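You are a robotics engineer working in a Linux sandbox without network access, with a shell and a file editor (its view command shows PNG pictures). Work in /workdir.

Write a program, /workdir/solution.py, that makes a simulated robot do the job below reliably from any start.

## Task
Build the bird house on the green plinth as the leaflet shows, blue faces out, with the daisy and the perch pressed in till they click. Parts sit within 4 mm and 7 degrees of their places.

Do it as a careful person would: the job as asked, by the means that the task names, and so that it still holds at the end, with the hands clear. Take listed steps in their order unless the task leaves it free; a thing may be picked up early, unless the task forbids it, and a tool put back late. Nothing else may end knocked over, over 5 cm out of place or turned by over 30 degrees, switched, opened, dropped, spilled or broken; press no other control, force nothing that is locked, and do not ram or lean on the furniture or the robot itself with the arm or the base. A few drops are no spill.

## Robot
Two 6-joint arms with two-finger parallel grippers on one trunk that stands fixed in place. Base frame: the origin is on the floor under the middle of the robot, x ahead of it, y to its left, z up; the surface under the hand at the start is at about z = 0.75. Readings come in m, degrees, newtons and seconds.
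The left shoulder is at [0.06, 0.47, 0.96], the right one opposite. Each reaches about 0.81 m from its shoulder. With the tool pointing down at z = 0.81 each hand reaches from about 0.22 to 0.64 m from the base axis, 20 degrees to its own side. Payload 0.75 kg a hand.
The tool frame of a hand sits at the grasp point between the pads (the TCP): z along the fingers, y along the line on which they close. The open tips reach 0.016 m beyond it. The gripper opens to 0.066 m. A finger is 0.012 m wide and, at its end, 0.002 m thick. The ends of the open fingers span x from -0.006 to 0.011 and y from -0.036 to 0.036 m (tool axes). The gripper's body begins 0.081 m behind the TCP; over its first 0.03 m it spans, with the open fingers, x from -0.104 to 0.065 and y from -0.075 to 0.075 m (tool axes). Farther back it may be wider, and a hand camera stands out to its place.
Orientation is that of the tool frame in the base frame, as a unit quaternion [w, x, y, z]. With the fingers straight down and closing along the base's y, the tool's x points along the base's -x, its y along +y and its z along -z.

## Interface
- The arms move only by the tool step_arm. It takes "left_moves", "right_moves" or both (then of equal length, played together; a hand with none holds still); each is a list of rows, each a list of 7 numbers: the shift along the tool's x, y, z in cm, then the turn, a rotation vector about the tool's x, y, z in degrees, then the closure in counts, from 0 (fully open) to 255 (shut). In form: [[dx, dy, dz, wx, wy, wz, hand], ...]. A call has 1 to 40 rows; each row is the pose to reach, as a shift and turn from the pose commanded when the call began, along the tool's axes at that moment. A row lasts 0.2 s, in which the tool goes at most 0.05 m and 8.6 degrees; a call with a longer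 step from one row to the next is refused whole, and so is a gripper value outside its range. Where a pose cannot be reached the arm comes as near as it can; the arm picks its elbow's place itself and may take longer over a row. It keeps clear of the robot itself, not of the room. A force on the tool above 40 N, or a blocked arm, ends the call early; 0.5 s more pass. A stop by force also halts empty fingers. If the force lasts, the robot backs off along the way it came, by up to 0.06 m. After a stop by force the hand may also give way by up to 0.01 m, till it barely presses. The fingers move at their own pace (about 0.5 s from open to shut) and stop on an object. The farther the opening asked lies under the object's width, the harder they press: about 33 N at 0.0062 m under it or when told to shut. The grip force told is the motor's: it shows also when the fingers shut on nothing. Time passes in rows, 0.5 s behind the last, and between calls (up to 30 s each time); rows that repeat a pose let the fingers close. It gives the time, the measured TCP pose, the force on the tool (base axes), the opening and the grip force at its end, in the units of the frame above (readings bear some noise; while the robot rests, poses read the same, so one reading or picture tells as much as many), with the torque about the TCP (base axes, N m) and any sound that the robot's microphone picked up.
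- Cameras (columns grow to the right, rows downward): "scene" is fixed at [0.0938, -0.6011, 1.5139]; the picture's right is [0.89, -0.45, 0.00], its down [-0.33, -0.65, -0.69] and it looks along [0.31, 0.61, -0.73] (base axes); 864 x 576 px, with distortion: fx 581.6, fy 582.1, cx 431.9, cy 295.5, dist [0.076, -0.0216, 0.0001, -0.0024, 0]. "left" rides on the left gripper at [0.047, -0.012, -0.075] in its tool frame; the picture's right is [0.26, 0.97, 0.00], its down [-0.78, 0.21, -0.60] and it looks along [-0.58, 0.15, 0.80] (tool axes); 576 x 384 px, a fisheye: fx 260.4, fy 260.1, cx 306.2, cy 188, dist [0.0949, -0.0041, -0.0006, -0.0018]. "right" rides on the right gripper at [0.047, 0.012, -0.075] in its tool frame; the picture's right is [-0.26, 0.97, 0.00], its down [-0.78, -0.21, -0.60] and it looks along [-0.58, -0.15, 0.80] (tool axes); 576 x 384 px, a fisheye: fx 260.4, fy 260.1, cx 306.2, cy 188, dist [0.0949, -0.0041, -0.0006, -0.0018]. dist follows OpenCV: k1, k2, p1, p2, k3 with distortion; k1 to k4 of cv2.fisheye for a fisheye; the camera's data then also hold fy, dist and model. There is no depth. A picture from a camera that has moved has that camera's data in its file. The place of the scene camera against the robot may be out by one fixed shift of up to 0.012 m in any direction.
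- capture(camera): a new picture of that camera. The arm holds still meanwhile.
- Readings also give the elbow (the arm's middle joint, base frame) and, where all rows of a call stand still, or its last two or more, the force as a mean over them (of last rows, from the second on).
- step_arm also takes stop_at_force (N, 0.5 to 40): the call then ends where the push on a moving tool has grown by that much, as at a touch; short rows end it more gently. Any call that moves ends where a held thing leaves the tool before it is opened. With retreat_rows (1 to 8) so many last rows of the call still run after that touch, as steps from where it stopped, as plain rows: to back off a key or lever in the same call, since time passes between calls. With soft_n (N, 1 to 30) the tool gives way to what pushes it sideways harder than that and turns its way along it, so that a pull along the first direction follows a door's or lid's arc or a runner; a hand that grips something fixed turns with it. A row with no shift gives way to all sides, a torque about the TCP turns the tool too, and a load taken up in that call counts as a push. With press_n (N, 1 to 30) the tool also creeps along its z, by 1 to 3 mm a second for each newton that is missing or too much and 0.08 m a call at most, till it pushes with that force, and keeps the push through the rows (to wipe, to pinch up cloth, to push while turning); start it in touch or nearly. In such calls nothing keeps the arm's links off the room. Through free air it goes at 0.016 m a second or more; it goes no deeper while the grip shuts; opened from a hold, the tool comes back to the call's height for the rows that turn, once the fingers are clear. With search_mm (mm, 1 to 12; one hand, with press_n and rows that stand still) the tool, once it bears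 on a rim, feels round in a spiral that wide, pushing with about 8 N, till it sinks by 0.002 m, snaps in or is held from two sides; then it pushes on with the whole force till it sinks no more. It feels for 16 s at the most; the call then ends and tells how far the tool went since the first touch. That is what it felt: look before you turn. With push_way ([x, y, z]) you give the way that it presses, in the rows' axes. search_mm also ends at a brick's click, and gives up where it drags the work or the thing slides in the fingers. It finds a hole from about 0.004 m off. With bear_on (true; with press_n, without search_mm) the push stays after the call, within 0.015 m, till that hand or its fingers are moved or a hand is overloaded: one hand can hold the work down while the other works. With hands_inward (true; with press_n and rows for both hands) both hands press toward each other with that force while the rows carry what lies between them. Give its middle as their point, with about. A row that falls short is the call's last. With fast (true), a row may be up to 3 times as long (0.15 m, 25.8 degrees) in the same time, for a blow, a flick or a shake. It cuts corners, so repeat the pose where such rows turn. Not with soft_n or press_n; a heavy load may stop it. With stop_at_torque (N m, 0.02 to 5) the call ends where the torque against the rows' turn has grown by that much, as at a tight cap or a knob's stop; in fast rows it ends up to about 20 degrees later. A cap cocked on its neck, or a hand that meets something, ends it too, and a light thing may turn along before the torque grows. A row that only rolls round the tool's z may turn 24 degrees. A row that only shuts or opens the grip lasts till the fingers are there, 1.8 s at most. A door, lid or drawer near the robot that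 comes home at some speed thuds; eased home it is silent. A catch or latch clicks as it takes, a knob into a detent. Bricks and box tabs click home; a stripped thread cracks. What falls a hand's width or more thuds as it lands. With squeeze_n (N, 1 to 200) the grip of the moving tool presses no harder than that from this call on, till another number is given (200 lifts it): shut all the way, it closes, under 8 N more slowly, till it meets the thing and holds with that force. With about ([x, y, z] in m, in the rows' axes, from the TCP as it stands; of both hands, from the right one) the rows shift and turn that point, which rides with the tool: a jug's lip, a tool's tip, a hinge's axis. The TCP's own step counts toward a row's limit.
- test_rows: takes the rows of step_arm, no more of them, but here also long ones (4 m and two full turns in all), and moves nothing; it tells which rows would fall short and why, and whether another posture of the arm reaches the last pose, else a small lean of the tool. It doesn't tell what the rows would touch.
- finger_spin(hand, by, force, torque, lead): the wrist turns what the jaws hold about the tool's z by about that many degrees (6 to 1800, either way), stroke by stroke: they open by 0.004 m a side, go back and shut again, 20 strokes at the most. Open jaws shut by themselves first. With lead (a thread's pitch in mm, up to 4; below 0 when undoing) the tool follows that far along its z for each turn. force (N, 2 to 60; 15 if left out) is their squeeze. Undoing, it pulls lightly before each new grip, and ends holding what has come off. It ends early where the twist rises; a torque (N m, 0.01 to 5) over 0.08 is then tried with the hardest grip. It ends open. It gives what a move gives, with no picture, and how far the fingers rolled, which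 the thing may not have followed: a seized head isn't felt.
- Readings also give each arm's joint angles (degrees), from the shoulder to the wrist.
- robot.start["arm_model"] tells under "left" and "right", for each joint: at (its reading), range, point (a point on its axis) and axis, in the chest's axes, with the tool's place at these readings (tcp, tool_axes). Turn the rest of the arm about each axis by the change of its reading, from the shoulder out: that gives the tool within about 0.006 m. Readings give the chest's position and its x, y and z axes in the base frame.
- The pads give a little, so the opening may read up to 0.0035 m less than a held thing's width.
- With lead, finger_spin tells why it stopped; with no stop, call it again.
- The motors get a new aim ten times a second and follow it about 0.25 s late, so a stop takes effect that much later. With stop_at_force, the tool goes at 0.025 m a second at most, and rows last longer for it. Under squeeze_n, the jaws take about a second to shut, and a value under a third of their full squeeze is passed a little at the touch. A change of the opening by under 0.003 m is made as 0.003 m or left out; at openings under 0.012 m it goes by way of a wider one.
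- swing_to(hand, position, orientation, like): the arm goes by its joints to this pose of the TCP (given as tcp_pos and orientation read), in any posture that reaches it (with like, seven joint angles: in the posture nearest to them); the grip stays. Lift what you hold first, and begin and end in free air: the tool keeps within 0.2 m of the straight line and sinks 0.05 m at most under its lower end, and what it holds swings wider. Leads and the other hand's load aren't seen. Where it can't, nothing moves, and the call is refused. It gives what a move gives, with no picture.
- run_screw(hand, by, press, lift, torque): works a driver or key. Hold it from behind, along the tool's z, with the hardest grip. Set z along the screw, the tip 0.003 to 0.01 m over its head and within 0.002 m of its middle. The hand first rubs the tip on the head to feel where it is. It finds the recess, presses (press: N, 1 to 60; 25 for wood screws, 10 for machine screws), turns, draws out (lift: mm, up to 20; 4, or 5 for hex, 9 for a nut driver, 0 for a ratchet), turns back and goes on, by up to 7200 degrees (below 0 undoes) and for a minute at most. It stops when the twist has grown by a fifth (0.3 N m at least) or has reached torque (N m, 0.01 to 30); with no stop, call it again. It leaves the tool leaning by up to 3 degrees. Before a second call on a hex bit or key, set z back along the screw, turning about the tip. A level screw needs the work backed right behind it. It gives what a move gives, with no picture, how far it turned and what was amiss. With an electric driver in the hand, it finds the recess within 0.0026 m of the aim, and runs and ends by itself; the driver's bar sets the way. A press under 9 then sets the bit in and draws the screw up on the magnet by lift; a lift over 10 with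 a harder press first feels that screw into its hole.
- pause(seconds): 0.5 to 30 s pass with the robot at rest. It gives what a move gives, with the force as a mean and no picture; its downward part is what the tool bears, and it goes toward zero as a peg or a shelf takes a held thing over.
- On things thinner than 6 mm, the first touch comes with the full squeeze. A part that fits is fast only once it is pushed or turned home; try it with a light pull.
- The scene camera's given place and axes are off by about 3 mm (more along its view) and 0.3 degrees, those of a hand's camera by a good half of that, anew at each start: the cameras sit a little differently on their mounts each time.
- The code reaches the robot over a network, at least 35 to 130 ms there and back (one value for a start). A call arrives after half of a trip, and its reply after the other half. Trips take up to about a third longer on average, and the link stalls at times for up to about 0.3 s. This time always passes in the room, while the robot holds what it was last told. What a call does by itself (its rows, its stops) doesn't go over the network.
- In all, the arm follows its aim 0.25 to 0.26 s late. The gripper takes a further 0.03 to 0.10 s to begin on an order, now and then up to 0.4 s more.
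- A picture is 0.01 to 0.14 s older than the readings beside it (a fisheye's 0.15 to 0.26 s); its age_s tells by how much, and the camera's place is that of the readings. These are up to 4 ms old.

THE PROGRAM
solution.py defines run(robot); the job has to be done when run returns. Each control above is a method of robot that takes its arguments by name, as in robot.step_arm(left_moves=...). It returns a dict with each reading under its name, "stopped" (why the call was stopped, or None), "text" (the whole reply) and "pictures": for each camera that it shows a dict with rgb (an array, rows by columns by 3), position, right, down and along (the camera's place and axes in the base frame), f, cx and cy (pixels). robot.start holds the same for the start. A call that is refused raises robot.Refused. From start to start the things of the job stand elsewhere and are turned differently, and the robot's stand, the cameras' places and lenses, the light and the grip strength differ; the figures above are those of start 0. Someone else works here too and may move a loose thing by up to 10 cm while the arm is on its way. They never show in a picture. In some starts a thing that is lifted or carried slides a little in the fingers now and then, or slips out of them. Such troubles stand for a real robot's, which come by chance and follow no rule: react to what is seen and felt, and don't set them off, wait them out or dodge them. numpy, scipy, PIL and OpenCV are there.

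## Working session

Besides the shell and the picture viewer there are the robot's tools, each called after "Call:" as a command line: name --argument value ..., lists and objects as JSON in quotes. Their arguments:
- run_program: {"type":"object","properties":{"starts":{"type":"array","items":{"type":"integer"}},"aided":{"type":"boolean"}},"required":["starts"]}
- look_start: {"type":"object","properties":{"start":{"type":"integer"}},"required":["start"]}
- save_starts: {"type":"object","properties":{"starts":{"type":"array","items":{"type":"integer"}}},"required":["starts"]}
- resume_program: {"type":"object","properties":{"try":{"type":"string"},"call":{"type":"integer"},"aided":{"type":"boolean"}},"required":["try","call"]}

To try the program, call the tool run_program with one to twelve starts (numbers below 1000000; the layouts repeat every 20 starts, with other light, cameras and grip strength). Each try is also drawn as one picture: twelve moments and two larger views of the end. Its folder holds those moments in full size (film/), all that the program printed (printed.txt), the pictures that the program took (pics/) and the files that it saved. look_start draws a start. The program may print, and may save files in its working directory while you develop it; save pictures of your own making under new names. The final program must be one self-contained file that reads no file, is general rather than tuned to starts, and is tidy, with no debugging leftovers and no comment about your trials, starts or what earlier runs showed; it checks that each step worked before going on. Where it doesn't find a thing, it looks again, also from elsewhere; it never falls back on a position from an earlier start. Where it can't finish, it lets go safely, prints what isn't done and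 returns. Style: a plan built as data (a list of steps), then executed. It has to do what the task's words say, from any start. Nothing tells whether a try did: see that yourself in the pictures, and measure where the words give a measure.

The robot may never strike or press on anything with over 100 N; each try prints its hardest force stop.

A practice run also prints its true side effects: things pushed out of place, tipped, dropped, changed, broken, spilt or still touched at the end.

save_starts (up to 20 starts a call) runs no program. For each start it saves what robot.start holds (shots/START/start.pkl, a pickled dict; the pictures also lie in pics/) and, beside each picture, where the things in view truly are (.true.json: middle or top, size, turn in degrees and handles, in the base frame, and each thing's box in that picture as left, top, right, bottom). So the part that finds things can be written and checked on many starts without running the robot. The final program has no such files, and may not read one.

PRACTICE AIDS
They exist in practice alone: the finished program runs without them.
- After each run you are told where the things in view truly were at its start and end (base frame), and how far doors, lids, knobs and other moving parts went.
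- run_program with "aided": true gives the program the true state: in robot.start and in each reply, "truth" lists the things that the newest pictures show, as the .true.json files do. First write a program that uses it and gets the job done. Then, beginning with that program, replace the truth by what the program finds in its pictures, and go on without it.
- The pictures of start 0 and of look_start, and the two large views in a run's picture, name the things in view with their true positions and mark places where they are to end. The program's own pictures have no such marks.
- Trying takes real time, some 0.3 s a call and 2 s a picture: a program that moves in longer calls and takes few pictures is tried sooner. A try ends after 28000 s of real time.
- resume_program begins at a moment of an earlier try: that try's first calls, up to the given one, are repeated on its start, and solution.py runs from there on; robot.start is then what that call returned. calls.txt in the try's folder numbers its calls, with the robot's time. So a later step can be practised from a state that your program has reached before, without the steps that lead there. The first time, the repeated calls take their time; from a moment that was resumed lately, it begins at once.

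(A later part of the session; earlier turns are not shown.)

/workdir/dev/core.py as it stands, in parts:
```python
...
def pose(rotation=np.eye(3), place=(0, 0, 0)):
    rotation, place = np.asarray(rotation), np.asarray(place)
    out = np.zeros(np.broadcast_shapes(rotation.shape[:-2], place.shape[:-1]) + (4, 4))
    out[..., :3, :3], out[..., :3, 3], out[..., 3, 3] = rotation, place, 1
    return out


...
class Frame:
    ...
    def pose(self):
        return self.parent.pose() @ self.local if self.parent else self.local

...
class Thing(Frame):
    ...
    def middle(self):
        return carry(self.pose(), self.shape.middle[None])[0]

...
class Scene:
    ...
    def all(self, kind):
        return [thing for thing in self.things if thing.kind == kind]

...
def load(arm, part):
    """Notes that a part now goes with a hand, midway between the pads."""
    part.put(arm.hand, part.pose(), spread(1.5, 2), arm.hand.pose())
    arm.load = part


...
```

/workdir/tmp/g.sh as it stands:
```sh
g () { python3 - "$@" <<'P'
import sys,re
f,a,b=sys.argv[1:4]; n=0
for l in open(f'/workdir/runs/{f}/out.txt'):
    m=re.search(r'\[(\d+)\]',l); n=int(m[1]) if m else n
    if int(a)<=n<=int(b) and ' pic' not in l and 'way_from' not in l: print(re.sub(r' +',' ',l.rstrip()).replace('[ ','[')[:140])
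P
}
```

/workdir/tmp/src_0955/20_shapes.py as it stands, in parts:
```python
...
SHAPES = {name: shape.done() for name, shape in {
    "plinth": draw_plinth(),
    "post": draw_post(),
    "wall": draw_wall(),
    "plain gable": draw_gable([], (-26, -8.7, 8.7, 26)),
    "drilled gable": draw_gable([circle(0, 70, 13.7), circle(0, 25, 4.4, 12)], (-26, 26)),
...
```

```bash
cd /workdir; . tmp/g.sh; g 048_start75 760 870 | head -120; cat dev/dbg.py
```

```text
[763] seen [-5. -1.2 -18.6][-1.1 10.2 -0.5] slip [-0.4 -0.2 0.6][-0.2 -0.3 -0.1] plinth [-0. -0.2 -0.2]
[766] push_home [2.4 0.7 -18.9][0.1 -0.2 -0.7]
[769] seen [-4.2 0.5 -2.6][0.7 8.5 -0.5] slip [-2.5 -0.2 -6.8][0.7 -8.7 -0.4] plinth [-0.2 -0. 0.1]
[775] hover [-1 1] [7.4 -7.6 5.3][-12.5 -5.3 0.1]
[783] enter [-4.7 -2.5 9.9][-0.9 0.9 -0.7]
[787] seen [-9.4 -3.9 18.4][-1.4 11.1 0.3] slip [2.3 0.4 1.9][-0.3 -10.3 -0.9] plinth [0. 0.6 -0.1]
[790] hover [-1 1] [2.4 -2. 4.8][-12. -5.1 -0.1]
[798] enter [1.6 -0.3 -0.1][-0.2 -0.1 -0.1]
[802] seen [0.7 -1.7 1.9][-0.6 5.2 0.2] slip [2.4 0.5 3.3][-0.4 -5.4 -0.4] plinth [0.6 0.2 -0. ]
[807] seen [0.6 -1.4 2.2][-0.5 5.3 0.1] slip [0. -0. -0.1][0.2 -0.2 0.1] plinth [0.1 0.1 -0.1]
[811] hover [1 1] [-3.6 -2.7 3.8][-12.2 5.1 -0. ]
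[819] enter [1.7 0. -8.8][-0. -0.2 0.3]
[823] seen [1. -0.8 -8.7][-0.3 -0.1 0.2] slip [-0. -0. -0.1][-0.2 -0.1 0.1] plinth [-0.2 0.4 0.1]
[827] push_home [0.6 -1.1 -9.6][-0.5 0. 0.6]
[830] seen [1.1 -0.9 -9.6][-0.6 -0.1 0.6] slip [0.1 0. -0. ][-0.1 0.1 0.1] plinth [0.5 0.2 -0.1]
[834] push_home [0.5 -1.3 -9.4][-0.3 -0. 0.6]
[837] seen [1. -0.9 -9.5][-0.5 -0. 0.3] slip [0. -0. -0.][-0.1 -0. 0.1] plinth [0.5 0.8 0.1]
[839] hover [1 1] [-3. -2. 3.2][-12.2 5. -0. ]
[847] enter [1. -0.1 -9. ][-0. -0.1 0.1]
[851] seen [1.4 -0.7 -9. ][-0.1 -0.4 0. ] slip [-0.1 0. -0.1][-0. 0.3 -0. ] plinth [0.6 0.4 0.1]
[856] push_home [1. -1.4 -10.4][-0.2 -0.2 0.6]
[859] seen [1.5 -0.8 -10. ][-0.3 -0.4 0.5] slip [0. 0. 0.][-0. 0.2 0.1] plinth [0.5 0.7 -0.1]
[863] seen [1.2 -0.7 -10.1][-0.4 -0.4 0.5] slip [-0.3 -0.1 0.4][0. -0.2 -0. ] plinth [-0.2 0.1 0.1]
[867] push_home [-0. -3.5 -11.2][-0.7 0.3 0.1]
[870] seen [0.5 -1.2 -11.3][-0.5 0.3 0.5] slip [-0.2 -0. 0.4][0.2 -0. 0. ] plinth [1.2 1.8 -0.3]
!!! [870] 2132s the fence does not go in
 [870] 2132s recover
=== [870] 2132s step 12 fit a fence to the plinth cpu 183
!!! [870] 2133s the hands find no grip that suits the fence
 [870] 2133s recover
=== [870] 2133s step 12 fit a fence to the plinth cpu 184
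!!! [870] 2134s the hands find no grip that suits the fence
 [870] 2134s recover
=== [870] 2134s step 12 fit a fence to the plinth cpu 185
!!! [870] 2135s the hands find no grip that suits the fence
 [870] 2135s recover
=== [870] 2135s step 12 fit a fence to the plinth cpu 185
!!! [870] 2135s the hands find no grip that suits the fence
 [870] 2135s recover
=== [870] 2135s step 12 fit a fence to the plinth cpu 186
import pickle, numpy as np, cv2
from core import *
np.set_printoptions(precision=2,suppress=True,linewidth=200)
def load(run):
    f=open(run+'/log.pkl','rb'); L=[]
    while True:
        try: L.append(pickle.load(f))
        except (EOFError,pickle.UnpicklingError): return L
class Fake:
    def __init__(s,start): s.start=start
def wire(im,view,shape,M,col,sc):
    for pl in shape.solids:
        V=[]
        from itertools import combinations
        n=len(pl)
        if n>16: continue
        for c in combinations(range(n),3):
            A=pl[list(c),:3]
            if abs(np.linalg.det(A))>1e-4:
                p=np.linalg.solve(A,-pl[list(c),3])
                if (pl[:,:3]@p+pl[:,3]).max()<1e-6: V.append((p,set(np.nonzero(abs(pl[:,:3]@p+pl[:,3])<1e-6)[0])))
        for (p,a),(q,b) in combinations(V,2):
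            if len(a&b)>=2:
                P=carry(M,np.linspace(p,q,30))
                if P[:,2].min()>-0.02: cv2.polylines(im,[np.int32(((view.project(P)+.5)*sc-.5)*8)],False,col,1,cv2.LINE_AA,3)
def overlay(scene,view,arm,sc=2,things=None,hands=False):
    im=cv2.resize(np.uint8(view.rgb[...,::-1]),None,fx=sc,fy=sc,interpolation=cv2.INTER_CUBIC)
    eye=inverse(arm.camera.pose())
    for t in things or scene.things:
        if not t.known: continue
        M=eye@t.pose(); P,_=view.outline(t.shape,M,scene.screens(arm,t),gap=3)
        for u in view.project(carry(M,P)): cv2.circle(im,tuple(np.int32(((u+.5)*sc-.5)*8).tolist()),5,(0,0,255),-1,cv2.LINE_AA,3)
    if hands:
        for a in scene.arms:
            for sh,T in (a.pieces()[1:3] if a is arm else a.pieces()): wire(im,view,sh,eye@T,(0,255,0),sc)
    return im
def P(x,y,z,yaw): return shift([x,y,z])@turn(Z,yaw*DEG)
def setup0(scene):
    flat=spread([1,1,.05],[.02,.02,.5])
    def add(k,par,T,s): t=scene.add(k); t.put(par,T,s); return t
    pl=add('plinth',None,P(.429,.044,.75,-77),flat); bl=add('left board',None,P(.423,.336,.75,-84),flat); br=add('right board',None,P(.432,-.233,.75,-90),flat)
    for (x,y),yaw in zip(POST_RACK,(0,90,0,-90)): add('post',bl,bl.pose()@P(x*MM,y*MM,.013,yaw),spread(.3,.7))
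    for (x,y),k in zip(PANEL_RACK,('wall','wall','drilled gable','plain gable')): add(k,bl,bl.pose()@P(x*MM,y*MM,.013,0),spread(.5,[2.5,.2,.5]))
    for x,y in FENCE_RACK: add('fence',br,br.pose()@P(x*MM,y*MM,.013,0),spread(.5,[2.5,.2,.5]))
    add('roof',br,P(.452,-.173,.759,-90),flat); add('daisy',br,P(.364,-.285,.759,-90),flat*[1,1,1,1,1,20])
    add('perch',br,P(.351,-.373,.767,79+180)@turn(X,90*DEG)@shift([0,0,-.0245]),spread(1,[1,1,0.1]))
def replay(L,scene,cb):
    for i,(n,kw,r) in enumerate(L):
        if 'left_tcp_pos' in r and i:
            for a in scene.arms: a.note(r)
        for a in scene.arms:
            if a.name in r['pictures']: cb(i,a,View(r['pictures'][a.name],a.cast),r['pictures'][a.name])
class Log:
    def __init__(s,robot): s.robot=robot; s.start=robot.start; s.Refused=robot.Refused; s.hook=lambda r:0; s.f=open('log.pkl','wb'); pickle.dump(('start',{},robot.start),s.f); s.n=0
    def __getattr__(s,n):
        def f(**kw):
            r=getattr(s.robot,n)(**kw); s.n+=1; pickle.dump((n,kw,{**r,'pictures':{}}),s.f); s.f.flush(); s.hook(r)
            for line in r['text'].split('\n'):
                if any(w in line for w in('sound','click','thud','stopped','heard','out of reach')): say(f'[{s.n}] >>>',line)
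            return r
        return f
import core, time, traceback
OUT=[None]
def say(*a):
    if OUT[0] is None: OUT[0]=open('out.txt','w')
    print(*a,file=OUT[0],flush=True)
def report(sc):
    for t in sc.things:
        if t.known:
            T=t.pose(); say(f'  {t.kind:14s}',(t.middle()*1e3).round(1),f'yaw {heading(T)/DEG:.1f} z-axis',T[:3,2].round(2))
def trace(robot):
    o=Scene.observe
    def observe(s,arms,doubtful=()):
        P_=o(s,arms,doubtful)
        for p in P_: say(f'[{robot.n}] {p.arm.name[0]} pic',' '.join(f"{t.kind.replace(' ','')[:6]}:{m.edges}/{m.edge_share:.2f}{'' if m.good else f'!{m.colour_share:.1f}'}" for t,m in p.matches.items() if m and m.edges>14))
        return P_
    Scene.observe=observe
    se=core.search
    def search(sc,t,*a,**k):
        t0=time.time(); r=se(sc,t,*a,**k); say(f'[{robot.n}] search {t.kind} {time.time()-t0:.0f}s',[(round(float(s),1),len(f),(carry(f[0],t.shape.middle[None])[0]*1e3).round().tolist()) for s,f in r[:3]]); return r
    core.search=search
def save(sc,name):
    robot=sc.robot; sc.robot=None
    pickle.dump(sc,open(name,'wb')); sc.robot=robot
def resume(robot,name):
    robot=Log(robot); trace(robot); sc=pickle.load(open(name,'rb')); sc.robot=robot
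    for t in sc.things: t.shape=SHAPES[t.kind]
    sc.clicks=getattr(sc,'clicks',0)
    for a in sc.arms:
        a.adrift=getattr(a,'adrift',False); a.force=np.array(a.reply[a.name+'_ft_force'])
        if a.grip and not hasattr(a.grip,'standoff'): g=a.grip; a.grip=Grip(g.pose,g.width,g.opening,.045,0.)
    import re; robot.n=int(re.findall(r'state(\d+)',name)[0]); return sc
def rel(T):
    t=twist(T); return f'{(t[:3]*1e3).round(2)}mm {(t[3:]/DEG).round(2)}deg'
def snap(sc,arm,name,things=None):
    p,=sc.observe([arm]); cv2.imwrite(f'{name}.png',overlay(sc,p.view,arm,things=things)); return p
GAB=at(0,-35,26)
SEATS=[('post',at(-50,65,6,-90)),('post',at(50,65,6,180)),('post',at(-50,-35,6,0)),('post',at(50,-35,6,90)),
('wall',at(-50,15,26,-90)),('wall',at(50,15,26,90)),('plain gable',at(0,65,26,180)),('drilled gable',GAB),
('perch',GAB@at(0,2,25)@UPRIGHT),('daisy',GAB@at(0,2,70)@UPRIGHT),('fence',at(-56,-71,6)),('fence',at(56,-71,6)),('roof',at(0,15,108.5))]
def where(e):
    M=inverse(e.target(0))@e.part.pose(); p=(carry(M,e.corner[None])[0]-e.corner)*1e3; p[2]-=e.fit.depth
    return f'{p.round(1)}{(twist(M)[3:]/DEG).round(1)}'.replace('  ',' ').replace('[ ','[')
def trace_fit(robot,detail=False):
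    def wrap(name):
        o=getattr(Entry,name)
        def f(s,*a,**k):
            r=o(s,*a,**k); LAST[0]=s; say(f'[{robot.n}]   {name}',s.sides[:2] if name=='hover' else '',where(s)); return r
        setattr(Entry,name,f)
    for n in ('hover','enter','rock','push_home')+(('press',) if detail else ()): wrap(n)
    pr=Arm.press
    def press(s,poses,force):
        pr(s,poses,force)
        if length(force)>5.9 and s.load.kind in SNAPPING:
            R=LAST[0].target(0)[:3,:3]; o=s.scene.other(s)
            say(f'[{robot.n}]    F {length(force):.0f}',where(LAST[0]),(s.reply[s.name+'_ft_force']@R).round(0),(o.reply[o.name+'_ft_force']@R).round(0),(o.hand.pose()[:3,3]@R*1e3).round(1))
    Arm.press=press
    st=core.steadying
    def steadying(sc,e):
        g,h=st(sc,e); say('  steady',g.kind,desc(h)); return g,h
    core.steadying=steadying
    m=core.measure
    def measure(sc,arm,seat,part):
        pl=sc.all('plinth')[0]; b=part.local.copy(); p0=pl.pose(); m(sc,arm,seat,part)
        d=twist(shift(-PAD)@part.local@inverse(b)@shift(PAD))
        say(f'[{robot.n}]   seen',where(LAST[0]) if LAST[0] and LAST[0].part is part else '',f'slip {(d[:3]*1e3).round(1)}{(d[3:]/DEG).round(1)} plinth {(twist(inverse(p0)@pl.pose())[[0,1,5]]*[1e3,1e3,57.3]).round(1)}',rel(inverse(GAB)@seat.base.local) if seat.base is not pl else '')
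    core.measure=measure
LAST=[None]
def desc(h):
    g=h.pose; p=(g@np.r_[PAD,1])[:3]*1e3
    return f'{np.degrees(np.arccos(np.clip(-g[2,2],-1,1))):.0f}deg@{p.round()}w{h.width*1e3:.0f}'


def instrument(robot,sc,done):
    """full-run logging: steps, ways, troubles, truth moves, friction data, saved states"""
    trace_fit(robot); T0=time.time()
    def stamp(): return f'[{robot.n}] {time.time()-T0:.0f}s'
    sc.cpu=time.process_time()
    def keep(): sc.done=[PLAN.index(s) for s in done]; save(sc,f'state{robot.n}.pkl')
    for C in (Chore,Mount):
        def do(s,scene,o=C.do):
            keep(); i=PLAN.index(s); say(f'=== {stamp()} step {i} {s.name} cpu {time.process_time():.0f}')
            if i>=STOP[0] or len(FAILS)>=MAXFAIL[0]: raise SystemExit
            try: o(s,scene)
            except Exception as e: say(f'!!! {stamp()}',e if isinstance(e,Trouble) else traceback.format_exc()); FAILS.append(i); raise
            if i==0: report(scene)
            if i>1:
                p=s.occupant(scene,.05,1); w,a=s.seat(scene).error(p) if p else (9,9); say(f'  final {w*1e3:.1f}mm {a/DEG:.1f}deg', '' if s.holds(scene) else 'OFF')
        C.do=do
    def wrap(name,after=None,before=None):
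        o=getattr(core,name)
        def f(*a,**k):
            t=time.time()
            if before: say(f'  {stamp()} {name}',before(*a))
            try: r=o(*a,**k)
            except Trouble as e: say(f'  {stamp()} {name} failed:',e); raise
            if after: say(f'  {stamp()} {name} ({time.time()-t:.0f}s)',after(r,*a))
            return r
        setattr(core,name,f)
    way=lambda w,*a: f'{w.cost:.1f} '+(f'{w.arm.name} {desc(w.grip)} > {w.next_grip and desc(w.next_grip)}' if w.arm else '')
    wrap('way_from_table',way); wrap('way_from_hand',way)
    wrap('best_stand',lambda T,*a:f'{T[:2,3].round(3)} {heading(T)/DEG:.0f}')
    wrap('stroke',lambda r,*a:f'{r[0].name} {desc(r[1])} {r[2][0][:2,3].round(3)} {heading(r[2][0])/DEG:.0f} -> {r[2][-1][:2,3].round(3)} {heading(r[2][-1])/DEG:.0f}')
    wrap('pick_up',lambda r,sc,w:rel(w.grip.pose@w.part.local)+f' w{w.arm.opening*1e3:.1f}')
    wrap('hand_over',lambda r,sc,w:rel(w.next_grip.pose@w.part.local)+f' w{sc.other(w.arm).opening*1e3:.1f}')
    wrap('hunt',lambda r,sc,t,*a:(t.middle()*1e3).round(),lambda sc,t,c,*a:f'{t.kind} {(c*1e3).round()}')
    wrap('is_there',lambda r,sc,t:f'{t.kind} {r}'); wrap('find_in_hand',lambda r,sc,a:rel(a.grip.pose@a.load.local))
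    rc=core.recover
    def recover(scene,e):
        keep(); say(f'  {stamp()} recover')
        try: rc(scene,e)
        except Exception as e2:
            say(f'!!! {stamp()} recovering',e2 if isinstance(e2,Trouble) else traceback.format_exc()); FAILS.extend([-1,-1])
            if len(FAILS)>=MAXFAIL[0]: raise SystemExit
            raise
    core.recover=recover
    fo=Arm.follow; F=open('follow.pkl','wb')
    def follow(s,joints,push=0.0,relax=True):
        q0=s.linkage.read.copy(); tr=s.trim.copy(); left=fo(s,joints,push,relax)
        if relax: pickle.dump((robot.n,s.name,q0,s.to_readings(joints),left,tr,s.linkage.weight(s.linkage.read),s.load and s.load.kind,getattr(s,'aims',None)),F); F.flush()
        return left
    Arm.follow=follow
    se=Arm.send
    def send(s,aims,**k): s.aims=np.array(aims); se(s,aims,**k)
    Arm.send=send
    last={}
    def truth(r):
        for t in r.get('truth') or []:
            if 'centre' not in t: continue
            c=np.array(t['centre']); L=last.setdefault(t['name'],[])
            if not any(length(c-p)<.006 for p in L):
                kinds=[k for k in SHAPES if k.split()[-1] in t['name']]
                mine=[th for th in sc.things if th.kind in kinds and th.known]
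                if mine and not any(a.load in mine for a in sc.arms) and not any(length(th.middle()-c)<.022 for th in mine): say(f'  [{robot.n}] TRUTH',t['name'],(c*1e3).round(),t.get('yaw'),t.get('tilt'))
                L.append(c); del L[:-8]
    robot.hook=truth
STOP=[99]; FAILS=[]; MAXFAIL=[5]
def whole(robot,state=None,stop=99):
    STOP[0]=stop
    if state: sc=resume(robot,state); robot=sc.robot; done={PLAN[i] for i in sc.done}
    else: robot=Log(robot); trace(robot); sc=Scene(robot); done=set()
    instrument(robot,sc,done)
    try: execute(sc,done)
    except SystemExit: return
    stand_back(sc)
    left=[PLAN.index(s) for s in PLAN if s not in done or not s.holds(sc)]; say('LEFT',left); print('left',left)
    for s in PLAN[2:]:
        p=s.occupant(sc,.05,1)
        if p: w,a=s.seat(sc).error(p); say(f'  {s.kind} {w*1e3:.1f}mm {a/DEG:.1f}deg')
```

```bash
cd /workdir; . tmp/g.sh; g 048_start75 700 763 | head -60; cat tmp/ps.py; python3 tmp/ps.py fence 046 048 | head -60
```

```text
[700] seen slip [-1.4 -0.3 1.9][-0.3 2.6 0.2] plinth [-0.4 -0.1 0. ]
[701] hover [-1 1] [2.1 -2.1 4.4][-12.1 -4.7 -0.3]
[708] enter [-7.8 2.9 3.7][0. 0.4 -0.5]
[712] seen [-9.4 1.6 5.7][-0.1 1.9 -0.6] slip [-0.2 -0.1 0.1][0.1 -1.5 0. ] plinth [0.1 0.1 -0. ]
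[717] hover [1 1] [-3.5 -1.8 3.2][-12. 5. 0.2]
[725] enter [5.2 -0.9 -9.6][0.3 -0.2 0.2]
[729] seen [3.2 -1.6 -10.1][-0.5 2.6 -1. ] slip [0.7 -0.1 0.3][0. -2.9 1.3] plinth [0.2 0.4 0. ]
[731] push_home [7.9 -0.3 -19.3][0.3 -0.1 0. ]
[734] seen [0.9 -0.5 -17.5][-0.1 9. -0.5] slip [-0.9 -0.1 -2. ][0.4 -9.3 0.4] plinth [0.1 0.1 0. ]
[739] hover [1 -1] [-3. 2.5 3.7][12. 5. -0.1]
[746] enter [1.6 -1.2 -7.7][-0.3 -0.2 -0.6]
[750] seen [0.9 -1. -7.3][-0.2 -0.6 -0.7] slip [-0.4 -0. 0.3][-0. 0.1 -0.2] plinth [0.1 0.3 0.1]
[756] push_home [2.2 -1.3 -17.6][-0.2 0.2 -0.9]
[759] seen [-3.5 -1.4 -18.5][-0.9 9.9 -0.7] slip [1.8 -0. -0.3][-0.4 -9.9 0. ] plinth [0.4 0.5 -0. ]
[763] seen [-5. -1.2 -18.6][-1.1 10.2 -0.5] slip [-0.4 -0.2 0.6][-0.2 -0.3 -0.1] plinth [-0. -0.2 -0.2]
import sys,glob,re
for d in sorted(sum((glob.glob(f'runs/{r}*') for r in sys.argv[2:]),[])):
    kind=None; row=''
    for l in open(d+'/out.txt'):
        m=re.match(r'=== .* step \d+ (?:fit a )?(\w+)',l)
        if m: kind=m[1]; continue
        if not kind or not re.match(sys.argv[1],kind): continue
        m=re.search(r'(hover|enter|push_home|seen) +(.*)',l)
        if m:
            v=[float(x) for x in re.findall(r'-?\d+\.?\d*',m[2])]
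            if m[1]=='hover':
                if row: print(row)
                s=v[:2]; row=f'{d[5:8]}{d[14:]} {kind[:2]} h {v[2]*s[0]:.1f} {v[3]*s[1]:.1f}'; last='h'
            elif m[1]=='enter': row+=f' e {v[0]*s[0]:.1f} {v[1]*s[1]:.1f} {v[2]:.0f}'; last='e'
            elif m[1]=='seen' and row and last=='e': row+=f' s {v[0]*s[0]:.1f} {v[1]*s[1]:.1f}'; last='s'
            elif m[1]=='push_home' and row: row+=f' P{95+v[2]:.0f}'
        if ' final ' in l and row: print(row,l.split()[1]); row=''
04653 fe h -3.0 -2.4 e 0.1 1.3 -16 s 0.2 0.0 P77 2.2mm
04653 fe h -2.0 -1.6 e 0.7 1.5 -8 s -0.5 0.5 P77 2.4mm
04654 fe h -3.6 -2.7 e -1.3 0.8 -16 s 0.0 0.4 P77 2.3mm
04654 fe h -2.7 -2.6 e 1.2 0.7 -9 s 0.4 0.7 P77 2.6mm
04656 fe h -2.5 -1.6 e -0.9 0.9 -13 s 0.2 0.5 P77 2.2mm
04656 fe h -3.3 -2.2 e 0.7 0.8 -10 s 0.4 0.7 P77 2.1mm
04658 fe h -3.1 -3.1 e -0.5 1.3 -15 s 0.2 -0.1 P77 1.9mm
04658 fe h -2.5 -2.9 e -0.8 1.1 -13 s -0.3 0.3 P77 2.4mm
04659 fe h -3.0 -1.9 e -0.6 1.3 -17 s -0.1 0.2 P77 2.2mm
04659 fe h -3.4 -2.0 e 0.9 1.2 -6 s 0.5 0.1 P78 2.5mm
04860 fe h -2.4 -1.5 e -2.6 -0.1 -4 s -0.1 -0.2
04860 fe h -2.3 -1.5 e 1.3 0.6 -12 s 0.3 -0.1 P77 2.1mm
04860 fe h -2.9 -2.5 e 0.5 0.5 -8 s 0.2 0.1 P77 2.7mm
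04862 fe h -3.1 1.0 e 0.8 2.1 -12 s -0.8 0.6 P77 1.3mm
04862 fe h -3.7 -1.8 e 0.3 1.0 -6 s -0.0 0.6 P77 2.8mm
04863 fe h -2.6 -1.7 e -0.8 1.5 -13 s -0.6 0.5 P77 2.6mm
04863 fe h -3.3 -1.3 e 1.4 1.8 -16 s 0.2 0.4 P77 2.5mm
04864 fe h -4.2 -2.3 e -1.2 0.4 -14 s 0.0 0.4 P78 2.3mm
04864 fe h -2.3 -1.5 e -0.3 1.2 -12 s -1.2 0.0 P78 2.8mm
04875 fe h -2.1 -2.1 e 7.8 2.9 4 s 9.4 1.6
04875 fe h -3.5 -1.8 e 5.2 -0.9 -10 s 3.2 -1.6 P76
04875 fe h -3.0 -2.5 e 1.6 1.2 -8 s 0.9 1.0 P77 P76
04875 fe h -7.4 -7.6 e 4.7 -2.5 10 s 9.4 -3.9
04875 fe h -2.4 -2.0 e -1.6 -0.3 -0 s -0.7 -1.7
04875 fe h -3.6 -2.7 e 1.7 0.0 -9 s 1.0 -0.8 P85 P86
04877 fe h -3.2 -3.2 e -0.6 0.4 -9 s -0.6 0.5 P77 2.4mm
04877 fe h -2.9 -2.8 e 2.6 -0.4 0 s 4.9 0.8
04877 fe h -3.1 -2.6 e 1.4 0.2 -3 s 0.5 0.4 P77 2.0mm
```

```bash
cd /workdir; python3 - <<'P'
import json,glob
for f in sorted(glob.glob('shots/0/**/*scene*.true.json',recursive=True))[:1]:
    for t in json.load(open(f)) if isinstance(json.load(open(f)),list) else json.load(open(f)).get('things',[]):
        print({k:v for k,v in t.items() if k not in('box',)})
P
grep -n "fence" src/20_shapes.py src/74_survey.py; tail -16 runs/048_start77/out.txt; ls runs/048_start77 | grep -v state
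```

```text
{'name': 'bird house plinth', 'centre': [0.429, 0.044, 0.763], 'size': [0.19, 0.17, 0.026], 'yaw': -77.0, 'tilt': 0, 'foot_top_z': [0.75, 0.776]}
{'name': 'grooved post', 'centre': [0.388, 0.292, 0.82], 'size': [0.022, 0.022, 0.115], 'yaw': -84.0, 'tilt': 0, 'foot_top_z': [0.763, 0.878]}
{'name': 'grooved post', 'centre': [0.467, 0.3, 0.82], 'size': [0.022, 0.022, 0.115], 'yaw': 6.0, 'tilt': 0, 'foot_top_z': [0.763, 0.878]}
{'name': 'grooved post', 'centre': [0.394, 0.227, 0.82], 'size': [0.022, 0.022, 0.115], 'yaw': -84.0, 'tilt': 0, 'foot_top_z': [0.763, 0.878]}
{'name': 'grooved post', 'centre': [0.474, 0.236, 0.82], 'size': [0.022, 0.022, 0.115], 'yaw': -174.0, 'tilt': 0, 'foot_top_z': [0.763, 0.878]}
{'name': 'side wall', 'centre': [0.343, 0.408, 0.81], 'size': [0.086, 0.095, 0.006], 'yaw': -84.0, 'tilt': 90, 'foot_top_z': [0.763, 0.858]}
{'name': 'side wall', 'centre': [0.391, 0.413, 0.81], 'size': [0.086, 0.095, 0.006], 'yaw': -84.0, 'tilt': 90, 'foot_top_z': [0.763, 0.858]}
{'name': 'drilled gable', 'centre': [0.442, 0.418, 0.841], 'size': [0.122, 0.156, 0.006], 'yaw': -84.0, 'tilt': 87, 'foot_top_z': [0.763, 0.92]}
{'name': 'plain gable', 'centre': [0.487, 0.423, 0.841], 'size': [0.122, 0.156, 0.006], 'yaw': -84.0, 'tilt': 89, 'foot_top_z': [0.763, 0.92]}
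{'name': 'picket fence', 'centre': [0.438, -0.333, 0.792], 'size': [0.06, 0.006, 0.058], 'yaw': -90.0, 'tilt': 0, 'foot_top_z': [0.763, 0.821]}
{'name': 'picket fence', 'centre': [0.491, -0.333, 0.792], 'size': [0.06, 0.006, 0.058], 'yaw': -90.0, 'tilt': 0, 'foot_top_z': [0.763, 0.821]}
{'name': 'pitched roof', 'centre': [0.452, -0.173, 0.809], 'size': [0.156, 0.152, 0.1], 'yaw': -90.0, 'tilt': 0, 'foot_top_z': [0.759, 0.859]}
{'name': 'daisy ring', 'centre': [0.364, -0.285, 0.767], 'size': [0.052, 0.052, 0.017], 'yaw': -90.0, 'tilt': 0, 'foot_top_z': [0.759, 0.776]}
{'name': 'perch peg', 'centre': [0.351, -0.373, 0.767], 'size': [0.016, 0.016, 0.049], 'yaw': 79.0, 'tilt': 90, 'foot_top_z': [0.757, 0.776]}
{'name': 'parts board', 'centre': [0.432, -0.233, 0.761], 'size': [0.3, 0.21, 0.023], 'yaw': -90.0, 'tilt': 0, 'foot_top_z': [0.75, 0.773]}
{'name': 'leaflet', 'centre': [0.65, -0.19, 0.883], 'size': [0.42, 0.193, 0.265], 'yaw': -90.0, 'tilt': 0, 'foot_top_z': [0.75, 1.015]}
src/20_shapes.py:178:def draw_fence():
src/20_shapes.py:251:    "fence": draw_fence(),
src/74_survey.py:10:         "right board": [("fence", at(*xy, 13)) for xy in FENCE_RACK]}
[939]   seen [-0.1 -0.3 -5.6][0.1 0.1 0.4] slip [0.1 0.4 0.5][-0.1 -0.1  0.4] plinth [0.2 0.4 0. ] 
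  final 0.9mm 0.4deg 
LEFT []
  post 0.6mm 0.3deg
  post 0.8mm 0.1deg
  post 0.3mm 0.5deg
  post 0.5mm 0.2deg
  wall 1.6mm 0.2deg
  wall 1.4mm 0.3deg
  plain gable 2.6mm 0.6deg
  drilled gable 1.0mm 1.2deg
  perch 0.5mm 0.8deg
  daisy 1.3mm 0.1deg
  fence 2.5mm 0.3deg
  fence 2.2mm 0.2deg
  roof 0.9mm 0.4deg
calls.txt
film
film.png
follow.pkl
log.pkl
out.txt
pics
printed.txt
solution.py
```

```bash
cd /workdir; cat tmp/ov.py | head -40; python3 - <<'P'
import sys; sys.path[:0]=['dev','tmp']
from dbg import *
L=load('runs/048_start77')
for n,kw,r in L[::-1]:
    if r.get('truth') and any('fence' in t['name'] for t in r['truth']):
        for t in r['truth']: print(t['name'],t.get('centre'),t.get('foot_top_z'),t.get('yaw'),t.get('tilt'))
        break
import glob
f=sorted(glob.glob('runs/048_start77/state*.pkl'),key=lambda s:int(s.split('state')[1][:-4]))[-1]
sc=pickle.load(open(f,'rb'))
for t in sc.things:
    t.shape=SHAPES[t.kind]
    if t.parent is sc.all('plinth')[0]: print(t.kind,(t.local[:3,3]*1e3).round(1),(t.middle()*1e3).round(1))
print(sc.all('plinth')[0].pose()[:3,3])
P
sed -n 170,200p src/20_shapes.py
```

```text
import sys,glob,json; sys.path.insert(0,'dev')
from dbg import *
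from PIL import Image
def pics(run):
    calls=[int(l.split()[0]) for l in open(run+'/calls.txt') if l.split()[-1]=='capture']
    fs=sorted((f for f in glob.glob(run+'/pics/*.png') if '/000_' not in f),key=lambda f:int(f.split('/')[-1].split('_')[0]))
    assert len(fs)<=len(calls),(len(fs),len(calls)); calls=calls[-len(fs):] if glob.glob(run+'/state0.pkl')==[] else calls
    return dict(zip(calls,fs))
def pic(f):
    j=json.load(open(f[:-4]+'.json')); j['rgb']=np.array(Image.open(f).convert('RGB')); return j
def state(run,n):
    sc=pickle.load(open(f'{run}/state{n}.pkl','rb'))
    for t in sc.things: t.shape=SHAPES[t.kind]
    return sc
if __name__=='__main__':
    # ov.py RUN STATE [crop x0 y0 x1 y1]: overlays on the last picture of each camera before that state
    run=glob.glob('runs/'+sys.argv[1]+'*')[0]; n=int(sys.argv[2]); Pm=pics(run); sc=state(run,n); out=[]
    for arm in sc.arms:
        k=max(k for k in Pm if k<=n and arm.name in Pm[k].split('/')[-1]); print(k,Pm[k])
        out.append(overlay(sc,View(pic(Pm[k]),arm.cast),arm,sc=1.5))
    cv2.imwrite('tmp/a.jpg',np.hstack(out))
bird house plinth [0.333, 0.01, 0.763] [0.75, 0.776] -17.0 0
grooved post [0.371, -0.038, 0.813] [0.756, 0.871] 74.0 0
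grooved post [0.399, 0.059, 0.813] [0.756, 0.871] 163.0 0
grooved post [0.304, 0.087, 0.813] [0.756, 0.871] -106.0 0
side wall [0.289, 0.04, 0.823] [0.776, 0.871] -106.0 90
side wall [0.386, 0.011, 0.823] [0.776, 0.871] 74.0 90
drilled gable [0.323, -0.024, 0.854] [0.776, 0.933] -17.0 90
plain gable [0.352, 0.073, 0.854] [0.776, 0.932] 164.0 90
picket fence [0.367, -0.074, 0.785] [0.756, 0.814] -17.0 0
picket fence [0.259, -0.042, 0.785] [0.756, 0.814] -17.0 0
pitched roof [0.338, 0.025, 0.908] [0.858, 0.959] -16.0 0
daisy ring [0.321, -0.03, 0.847] [0.81, 0.884] 163.0 90
perch peg [0.317, -0.045, 0.802] [0.791, 0.813] 163.0 90
gel swatch tile [0.34, -0.5, 0.751] [0.75, 0.753] -90.0 0
gel swatch tile [0.34, -0.59, 0.751] [0.75, 0.753] -90.0 0
art brush [0.24, -0.59, 0.755] [0.75, 0.76] -90.0 0
post [ 49.9 -35.    6.4] [372.4 -34.9 818. ]
post [49.7 65.2  6.9] [400.   61.6 818.4]
post [-49.9 -35.    5.7] [276.3  -7.3 816.9]
post [-50.1  65.2   5.9] [303.8  89.2 817.1]
wall [-50.7  16.3  26.4] [289.8  42.2 827.6]
wall [50.5 16.2 26.3] [387.1  14.1 827.9]
drilled gable [  0.4 -34.6  26.6] [325.  -20.8 858.4]
plain gable [-1.9 66.6 26.6] [351.3  77.  858.5]
fence [ 56.  -70.8   8. ] [368.4 -71.  791. ]
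fence [-56.2 -70.8   8.4] [260.6 -39.8 791.1]
[0.33 0.01 0.75]

def draw_gable(holes, stripes):
    outline = mirrored([(43, 0), (43, 95), (61, 95), (0, 156)])
    pieces = [rectangle(0, 50, 86, 100), mirrored([(61, 95), (0, 156)])]
    return Shape().prism(outline, -3, 3, WOOD, UPRIGHT, top=BLUE, pieces=pieces, holes=holes,
                         stripes=[((x, 2), (x, 150 - abs(x))) for x in stripes])


def draw_fence():
    outline = mirrored([(30, 0), (30, 52), (24, 58), (18, 52), (18, 45), (14, 45), (14, 52),
                        (8, 58), (2, 52), (2, 45)])
    picket = mirrored([(6, 0), (6, 52), (0, 58)])
    pieces = [rectangle(0, 22.5, 60, 45)] + [picket + [x, 0] for x in (-24, -8, 8, 24)]
    return Shape(6).prism(outline, -3, 3, WHITE, UPRIGHT, pieces=pieces,
                          holes=[rectangle(x, 31.5, 4, 15) for x in (-16, 0, 16)])


def draw_daisy():
    petals, bore = circle(0, 0, 19, 8), [circle(0, 0, 10.3)]
    outline = np.concatenate([arc(*petal, 8.1, 45 * i + np.linspace(-80, 80, 8)) for i, petal in enumerate(petals)])
    pieces = [petals] + [circle(*petal, 8, 8) for petal in petals]
    shape = Shape(5).prism(outline, 5, 17, YELLOW, pieces=pieces, holes=bore, kind=ROUNDED)
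    return shape.prism(circle(0, 0, 13), 0, 5, YELLOW, holes=bore, kind=ROUNDED)


def draw_perch():
    profile = [(0, 0), (4, 0), (4, 5), (7.5, 5), (7.5, 8), (5.6, 9.5), (5.6, 36), (8, 40), (8, 45), (5, 49), (0, 49)]
    shape = Shape(5).lathe(profile, WHITE)
    for radius, z0, z1 in ((4, 0, 5), (7.5, 5, 8.5), (5.6, 8.5, 36)):
        shape.block(circle(0, 0, radius, 8), z0, z1)
    return shape.solid(np.concatenate([level(circle(0, 0, r, 8), z) for r, z in profile[6:]]))
```

```bash
cd /workdir; . tmp/g.sh; g 048_start77 770 900 | head -50; cat tmp/q.py; cat tmp/v.py
```

```text
 [774] 1911s is_there (25s) plain gable True
 final 2.4mm 0.5deg
=== [774] 1911s step 12 fit a fence to the plinth cpu 180
[794] seen slip [-0.5 -0.1 1.2][-0.2 2. 0.2] plinth [-0. 0.7 0. ]
[796] hover [1 -1] [-3.2 3.2 3.6][12.3 5.1 0. ]
[802] enter [-0.6 -0.4 -8.9][-0.2 -0.1 -0.1]
[806] seen [-0.6 -0.5 -7.3][0.1 -1. -0.4] slip [-0.5 -0.2 -0.1][-0. -1.2 0.1] plinth [0.4 -0.3 0.2]
[812] push_home [-0.1 0.6 -17.6][0.2 -0. -0.3]
[815] seen [-0.2 0.2 -17.2][-0.1 -0. -0.3] slip [-0. 0. -0.3][0.3 -0. 0. ] plinth [-0.1 -0.1 -0.1]
[821] seen [-0.2 0.2 -17.6][-0.3 -0. -0.1] slip [-0.1 0.1 1.6][-0.3 -0. -0.1] plinth [-0.1 -0. 0.1]
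 final 2.4mm 0.3deg
=== [821] 2020s step 13 fit a fence to the plinth cpu 188
[843] seen slip [-0.2 -0.2 0.9][0.2 -1.9 0.2] plinth [0.6 -0.4 -0. ]
[848] hover [-1 -1] [2.9 2.8 4.9][12.2 -5. 0. ]
[856] enter [-2.6 0.4 0.4][0. 0.2 0.1]
[860] seen [-4.9 -0.8 3.6][-0.1 2.2 0.1] slip [-0. 0. -0.3][0.1 2. 0. ] plinth [-0.4 0. 0.1]
[866] hover [1 -1] [-3.1 2.6 3.3][12. 5. -0.3]
[874] enter [1.4 -0.2 -2.8][0.4 -0. -0.1]
[878] seen [0.5 -0.4 -2.1][0.3 0.3 -0. ] slip [0. -0.1 0. ][-0.1 0.4 -0. ] plinth [-0. -0.3 -0.1]
[885] push_home [0.7 0.9 -17.9][0.2 -0.2 -0. ]
[888] seen [-0.2 0.2 -17.4][0. -0. -0.4] slip [0. 0. -0.1][0.2 0.1 0.1] plinth [0.2 -0.1 0.3]
[894] seen [0. 0.2 -18.1][-0.1 0.2 0. ] slip [-0. 0.2 1.7][-0.1 0.2 0. ] plinth [0.2 0.3 -0.3]
 final 2.0mm 0.2deg
=== [894] 2191s step 14 fit a roof to the plinth cpu 195
import sys; sys.path.insert(0,'tmp')
from ov import *
run=glob.glob('runs/'+sys.argv[1]+'*')[0]; Pm=pics(run); out=[]
for n in map(int,sys.argv[2:]):
    ks=sorted(k for k in Pm if k<=n)[-2:]
    out.append(np.hstack([cv2.imread(Pm[k]) for k in ks])); print(ks,[Pm[k].split('/')[-1] for k in ks])
cv2.imwrite('tmp/a.jpg',np.vstack(out),[1,90])
import sys; sys.path.insert(0,'tmp')
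from ov import *
# v.py RUN lo hi x y z : crops around a point in all hand pictures in a call range
run=glob.glob('runs/'+sys.argv[1]+'*')[0]; Pm=pics(run); lo,hi=map(int,sys.argv[2:4]); p=np.array(list(map(float,sys.argv[4:7]))); out=[]
for k in sorted(Pm):
    if lo<=k<=hi:
        j=pic(Pm[k]); v=View(j,np.zeros(2)); q=carry(inverse(camera_reading(j)),p[None]); u=v.project(q)[0].astype(int)
        if q[0,2]>0 and 0<u[0]<576 and 0<u[1]<384:
            im=cv2.copyMakeBorder(j['rgb'][...,::-1],60,60,60,60,0)[u[1]:u[1]+120,u[0]:u[0]+120]; im=cv2.resize(im,None,fx=1.6,fy=1.6,interpolation=cv2.INTER_CUBIC)
            cv2.putText(im,f'{k} {length(q[0]):.2f}',(2,12),0,.45,(0,0,255)); out.append(im)
while len(out)%6: out.append(0*out[0])
cv2.imwrite('tmp/a.jpg',np.vstack([np.hstack(out[i:i+6]) for i in range(0,len(out),6)]),[1,92])
```

```bash
cd /workdir; cat src/30_vision*
```

```text
# ------------------------------------------------------------------------------------------ vision

# Each paint's mean and spread of (log red/green, log blue/green), under neutral light.
PAINTS = {GREEN: (-0.10, -0.43, 0.08, 0.16), BLUE: (-0.09, 0.0, 0.08, 0.10), RED: (0.50, -0.20, 0.14, 0.10),
          YELLOW: (0.20, -1.05, 0.10, 0.32), WHITE: (0.08, -0.13, 0.07, 0.10), WOOD: (0.22, -0.35, 0.08, 0.12)}
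TABLE_HUE = (0.10, -0.21)
TONES = np.float32([[0.33, 0.33, 0.33], [0.9, -0.9, 0], [0.45, 0.45, -0.9]])
IMAGE_CIRCLE = 298


def camera_reading(picture):
    u, _, v = np.linalg.svd(np.c_[picture["right"], picture["down"], picture["along"]])
    return pose(u @ v, picture["position"])


@dataclass
class Match:
    """A shape fitted to a picture: its pose before the camera, and how well the picture bears it out."""
    pose: np.ndarray
    information: np.ndarray
    gradient: np.ndarray
    edges: int
    edge_share: float
    colour_share: float
    score: float

    @property
    def good(self):
        plain = self.edges > 35 and self.edge_share > 0.72
        return plain or (self.edges >= 15 and self.edge_share > 0.5 and self.colour_share > np.clip(1.05 - self.edge_share, 0.2, 0.4))


class View:
    """One picture of a hand's fisheye camera. All poses here are in the camera's frame.

    The cast is the light's hue. If it is not known, the picture is taken to be mostly table top.
    """

    def __init__(self, picture, cast=None):
        self.picture, self.rgb = picture, picture["rgb"].astype(np.float32)
        self.size = np.array(self.rgb.shape[1::-1])
        self.focal = np.array([picture["f"], picture["fy"]])
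        self.centre = np.array([picture["cx"], picture["cy"]])
        self.lens = np.array(picture["dist"], float)
        self.tones = self.rgb @ TONES.T
        logs = np.log(cv2.GaussianBlur(self.rgb, (0, 0), 1) + 4)
        self.hues = logs[..., [0, 2]] - logs[..., [1]]
        lit = (self.rgb.min(-1) > 80) & (self.rgb.max(-1) < 253)
        self.cast = cast = np.median(self.hues[lit], axis=0) - TABLE_HUE if cast is None else cast
        self.paints = np.array([np.exp(-0.5 * (((self.hues - cast - p[:2]) / p[2:]) ** 2).sum(-1) / 2.5)
                                for p in map(np.float32, PAINTS.values())], np.float32) * (self.rgb.max(-1) > 55)
        self.paints = np.r_[self.paints, [np.clip(1.6 - self.rgb.max(-1) / 150, 0, 1)]]
        self.slopes = None

    def project(self, points):
        radius = np.hypot(points[..., 0], points[..., 1]) + 1e-9
        angle = np.minimum(np.arctan2(radius, points[..., 2]), 1.5)
        bent = angle * np.polyval([*self.lens[::-1], 1], angle * angle)
        return points[..., :2] * (bent / radius)[..., None] * self.focal + self.centre

    def rays(self, pixels):
        plane = (pixels - self.centre) / self.focal
        angles = np.linspace(0, 1.5, 300)
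        angle = np.interp(length(plane), angles * np.polyval([*self.lens[::-1], 1], angles ** 2), angles)
        return np.concatenate([unit(plane) * np.sin(angle)[..., None], np.cos(angle)[..., None]], -1)

    def shows(self, pixels):
        framed = ((pixels > 3) & (pixels < self.size - 4)).all(-1)
        return framed & (length(pixels - self.centre) < IMAGE_CIRCLE)

    def cells(self, pixels):
        u, v = np.moveaxis(np.clip(np.rint(pixels).astype(int), 0, self.size - 1), -1, 0)
        return v, u

    def visible(self, points, screens):
        """Which points show in the picture. Screens are (shape, pose, growth) of what may hide them."""
        clear = self.shows(self.project(points))
        for shape, M, grown in screens:
            local = inverse(M)
            which = np.nonzero(clear)[0]
            rays, middle = points[which], carry(M, shape.middle[None])[0]
            nearest = rays * np.clip(rays @ middle / (rays * rays).sum(1), 0, 1)[:, None]
            which = which[length(nearest - middle) < shape.radius + grown]
            if len(which):
                clear[which] = shape.depth(local[:3, 3], points[which] @ local[:3, :3].T, grown) > 1
        return clear

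    def outline(self, shape, M, screens, gap=4):
        """Points on the visible edges, `gap` pixels apart, and the edges that they lie on."""
        toward = unit(inverse(M)[:3, 3] - (shape.start + shape.end) / 2)
        facing_1, facing_2 = (shape.normal_1 * toward).sum(1), (shape.normal_2 * toward).sum(1)
        rim = (facing_1 > 0) != (facing_2 > 0)
        crease = (np.minimum(facing_1, facing_2) > 0.12) & (shape.kind != ROUNDED)
        span = length(self.project(carry(M, shape.start)) - self.project(carry(M, shape.end))).clip(0, 600)
        counts = np.diff(np.floor(np.cumsum(span * (rim | crease)) / gap), prepend=0).astype(int)
        edges = np.repeat(np.arange(len(counts)), counts)
        part = (np.arange(len(edges)) - (np.cumsum(counts) - counts)[edges] + 0.5) / counts[edges]
        points = shape.start[edges] + (shape.end - shape.start)[edges] * part[:, None]
        seen = self.visible(carry(M, points), screens + [(shape, M, -0.3 * MM)])
        return points[seen], edges[seen]

    def patches(self, shape, M, screens):
        """The visible spots' pixels and paints."""
        front = (unit(inverse(M)[:3, 3] - shape.spots) * shape.spot_normals).sum(1) > 0.2
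        points = carry(M, shape.spots[front])
        seen = self.visible(points, screens + [(shape, M, -0.3 * MM)])
        return self.cells(self.project(points[seen])), shape.colours[front][seen]

    def offsets(self, pixels, normals, stripe, reach):
        """How far along its normal each point lies from the likeliest edge, and that edge's weight."""
        steps = np.arange(-np.ceil(reach) - 2, np.ceil(reach) + 2.1, 0.5)
        profile = 0
        for side in (-1.3, 0, 1.3):
            grid = (pixels + side * normals[:, ::-1] * [1, -1])[:, None] + steps[:, None] * normals[:, None]
            profile = profile + cv2.remap(self.tones, np.float32(grid), None, cv2.INTER_LINEAR,
                                          borderMode=cv2.BORDER_REPLICATE) / 3
        slope = length(profile[:, 5:-1] + profile[:, 4:-2] - profile[:, 2:-4] - profile[:, 1:-5]) / 2
        groove = profile[:, :-6, 0] + profile[:, 6:, 0] - 2 * profile[:, 3:-3, 0]
        strength = np.where(stripe[:, None], groove, slope)
        before, here, after, steps = strength[:, :-2], strength[:, 1:-1], strength[:, 2:], steps[4:-4]
        peaks = (here > before) & (here >= after) & (here > 5)
        liking = peaks * np.minimum(here, 25) * np.exp(-(steps / reach) ** 2)
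        best = np.arange(len(pixels)), liking.argmax(1)
        bend = np.minimum(before[best] - 2 * here[best] + after[best], -1e-6)
        offset = steps[best[1]] + 0.25 * (before[best] - after[best]) / bend
        return offset * peaks[best], np.minimum(here[best] / 20, 1) * peaks[best]

    def fit(self, shape, M, expected, covariance, screens, reaches, gap=4):
        """Moves a shape from pose M onto the picture's edges, weighing what was expected of it."""
        prior = np.linalg.inv(covariance)
        for reach in reaches:
            points, edges = self.outline(shape, M, screens, gap)
            if len(points) < 8:
                return Match(M, 0 * prior, np.zeros(6), len(points), 0, 0, 0)
            pixels = self.project(carry(M, points))
            moves = np.stack([self.project(carry(M, points + 1e-5 * e)) - pixels for e in (X, Y, Z)], -1) / 1e-5
            along = unit((moves @ (shape.end - shape.start)[edges, :, None])[..., 0])
            normals = along[:, ::-1] * [1, -1]
            across = (normals[:, None] @ moves)[:, 0]
            rows = np.c_[across, np.cross(points, across) * [1, 1, not shape.round]]
            offset, weight = self.offsets(pixels, normals, shape.kind[edges] == STRIPE, reach)
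            shared = 0.15 ** 2 + (0.08 * MM * length(across)) ** 2
            alike = len(edges) / 2 if shape.size < 0.04 else np.bincount(edges)[edges]
            weight = weight / (0.35 ** 2 + alike * shared)
            astray, step = twist(inverse(expected) @ M), np.zeros(6)
            for tolerance in reach * np.array([0.8, 0.4, 0.25, 0.25]):
                trust = weight / (1 + ((offset - rows @ step) / tolerance) ** 2) ** 2
                information, gradient = rows.T @ (rows * trust[:, None]), rows.T @ (trust * offset)
                step = np.linalg.solve(information + prior, gradient - prior @ astray)
            M = M @ motion(step)
        hits = (weight > 0) * np.exp(-((offset - rows @ step) / 1.1) ** 4)
        share = np.average(hits, weights=np.bincount(edges)[edges] ** -0.5)
        cells, colours = self.patches(shape, M, screens)
        colour = self.paints[(colours, *cells)].mean() if len(colours) >= 3 else 0.5
        astray = twist(inverse(expected) @ M)
        score = (share + 0.6 * colour - 0.75) * np.sqrt(len(hits)) - 0.03 * astray @ prior @ astray
        return Match(M, information, gradient - information @ step, len(hits), share, colour, score)

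    def depth_map(self, screens):
        """The distance to the nearest screen, for every fourth pixel."""
        grid = np.stack(np.meshgrid(*(np.arange(2, n, 4.0) for n in self.size)), -1)
        rays = self.rays(grid).reshape(-1, 3)
        depth = np.where(self.shows(grid).ravel(), np.inf, 0)
        for shape, M, grown in screens:
            local, middle = inverse(M), carry(M, shape.middle[None])[0]
            near = length(rays * np.maximum(rays @ middle, 0)[:, None] - middle) < shape.radius + grown
            met = shape.depth(local[:3, 3], rays[near] @ local[:3, :3].T, grown)
            depth[near] = np.minimum(depth[near], met)
        return depth.reshape(grid.shape[:2])

    def edge_maps(self):
        """For eight directions, how plainly an edge runs across that direction near each pixel."""
        if self.slopes is None:
            smooth = cv2.GaussianBlur(self.tones, (0, 0), 1)
            dx, dy = cv2.Sobel(smooth, -1, 1, 0) / 4, cv2.Sobel(smooth, -1, 0, 1) / 4
            slopes = np.array([length(dx * c + dy * s) for c, s in np.float32(circle(0, 0, 1, 16)[:8])])
            top = slopes.max(0) + 1e-3
            self.slopes = np.array([cv2.GaussianBlur((s / top) ** 6 * np.minimum(top / 15, 1), (0, 0), 1.5)
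                                    for s in slopes])
            self.slopes -= 0.5 * self.slopes.mean(0)
        return self.slopes

    def rate(self, shape, poses, depth, spots, marks):
        """A quick score for each of many poses, from so many of the spots and edges that face the camera."""
        eyes = inverse(poses)[:, :3, 3]

        def facing(points, normals):
            return eyes @ normals.T > (points * normals).sum(1)

        def drawn(weights, count):
            total = np.cumsum(weights + 1e-9).reshape(weights.shape)
            aims = total[:, -1:] - (weights + 1e-9).sum(1, keepdims=True) * (np.arange(count) + 0.5) / count
            return np.searchsorted(total.ravel(), aims) % weights.shape[1]

        def look_up(points):
            points = carry(poses, points).astype(np.float32)
            pixels = self.project(points)
            v, u = self.cells(pixels)
            return pixels, (v, u), self.shows(pixels) & (length(points) < depth[v // 4, u // 4] + 4 * MM)

        some = np.random.default_rng(0).permutation(len(shape.spots))[:4 * spots]
        pick = some[drawn(facing(shape.spots[some], shape.spot_normals[some]), spots)]
        _, cells, seen = look_up(shape.spots[pick])
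        score = np.where(seen, self.paints[(shape.colours[pick], *cells)], 0.4).mean(1)
        if not marks:
            return score
        spans = shape.end - shape.start
        one, two = facing(shape.start, shape.normal_1), facing(shape.start, shape.normal_2)
        pick = drawn(((one != two) + 0.5 * (one & two & (shape.kind == SHARP))) * np.sqrt(length(spans)), marks)
        points = shape.start[pick] + spans[pick] * (np.arange(marks)[:, None] * 0.618 % 0.8 + 0.1)
        pixels, cells, seen = look_up(points)
        along = look_up(points + 3e-4 * unit(spans)[pick])[0] - pixels
        direction = np.rint(np.arctan2(along[..., 0], -along[..., 1]) * 8 / np.pi).astype(int) % 8
        return 0.6 * score + 1.5 * np.where(seen, self.edge_maps()[(direction, *cells)], 0.1).mean(1)


def shortlist(shape, poses, sights, count, gap, scatter=None):
    """The best few of many poses, a gap apart from one another. A sight is (view, base in camera, screens).

    Scatter takes poses and gives others near them, by which the best ones are bettered.
    """
    depths = [view.depth_map(screens) for view, _, screens in sights]

    def scores(poses, *effort):
        return np.concatenate([sum(view.rate(shape, eye @ chunk, depth, *effort) for (view, eye, _), depth in zip(sights, depths))
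                               for chunk in np.array_split(poses, len(poses) // 2000 + 1)])

    while len(poses) > 2500:
        marks = min(60, 800000 // len(poses))
        ranking = np.argsort(-scores(poses, max(6, marks // 2), marks * (marks >= 8)))
        poses = poses[ranking[:min(70000, len(poses) // 5)]]
    poses = poses[np.argsort(-scores(poses, 40, 80))]
    corners = carry(poses, shape.middle + 0.6 * shape.size * np.r_[np.eye(3), -np.eye(3)])
    chosen = []
    while len(poses) and len(chosen) < count:
        chosen.append(poses[0])
        other = length(corners - corners[0]).max(1) > gap
        poses, corners = poses[other], corners[other]
    chosen = np.array(chosen)
    for _ in range(2 if scatter else 0):
        near = np.concatenate([chosen[:, None], scatter(np.repeat(chosen, 60, 0)).reshape(-1, 60, 4, 4)], 1)
        chosen = near[np.arange(len(near)), scores(near.reshape(-1, 4, 4), 24, 60).reshape(len(near), -1).argmax(1)]
    return chosen
```

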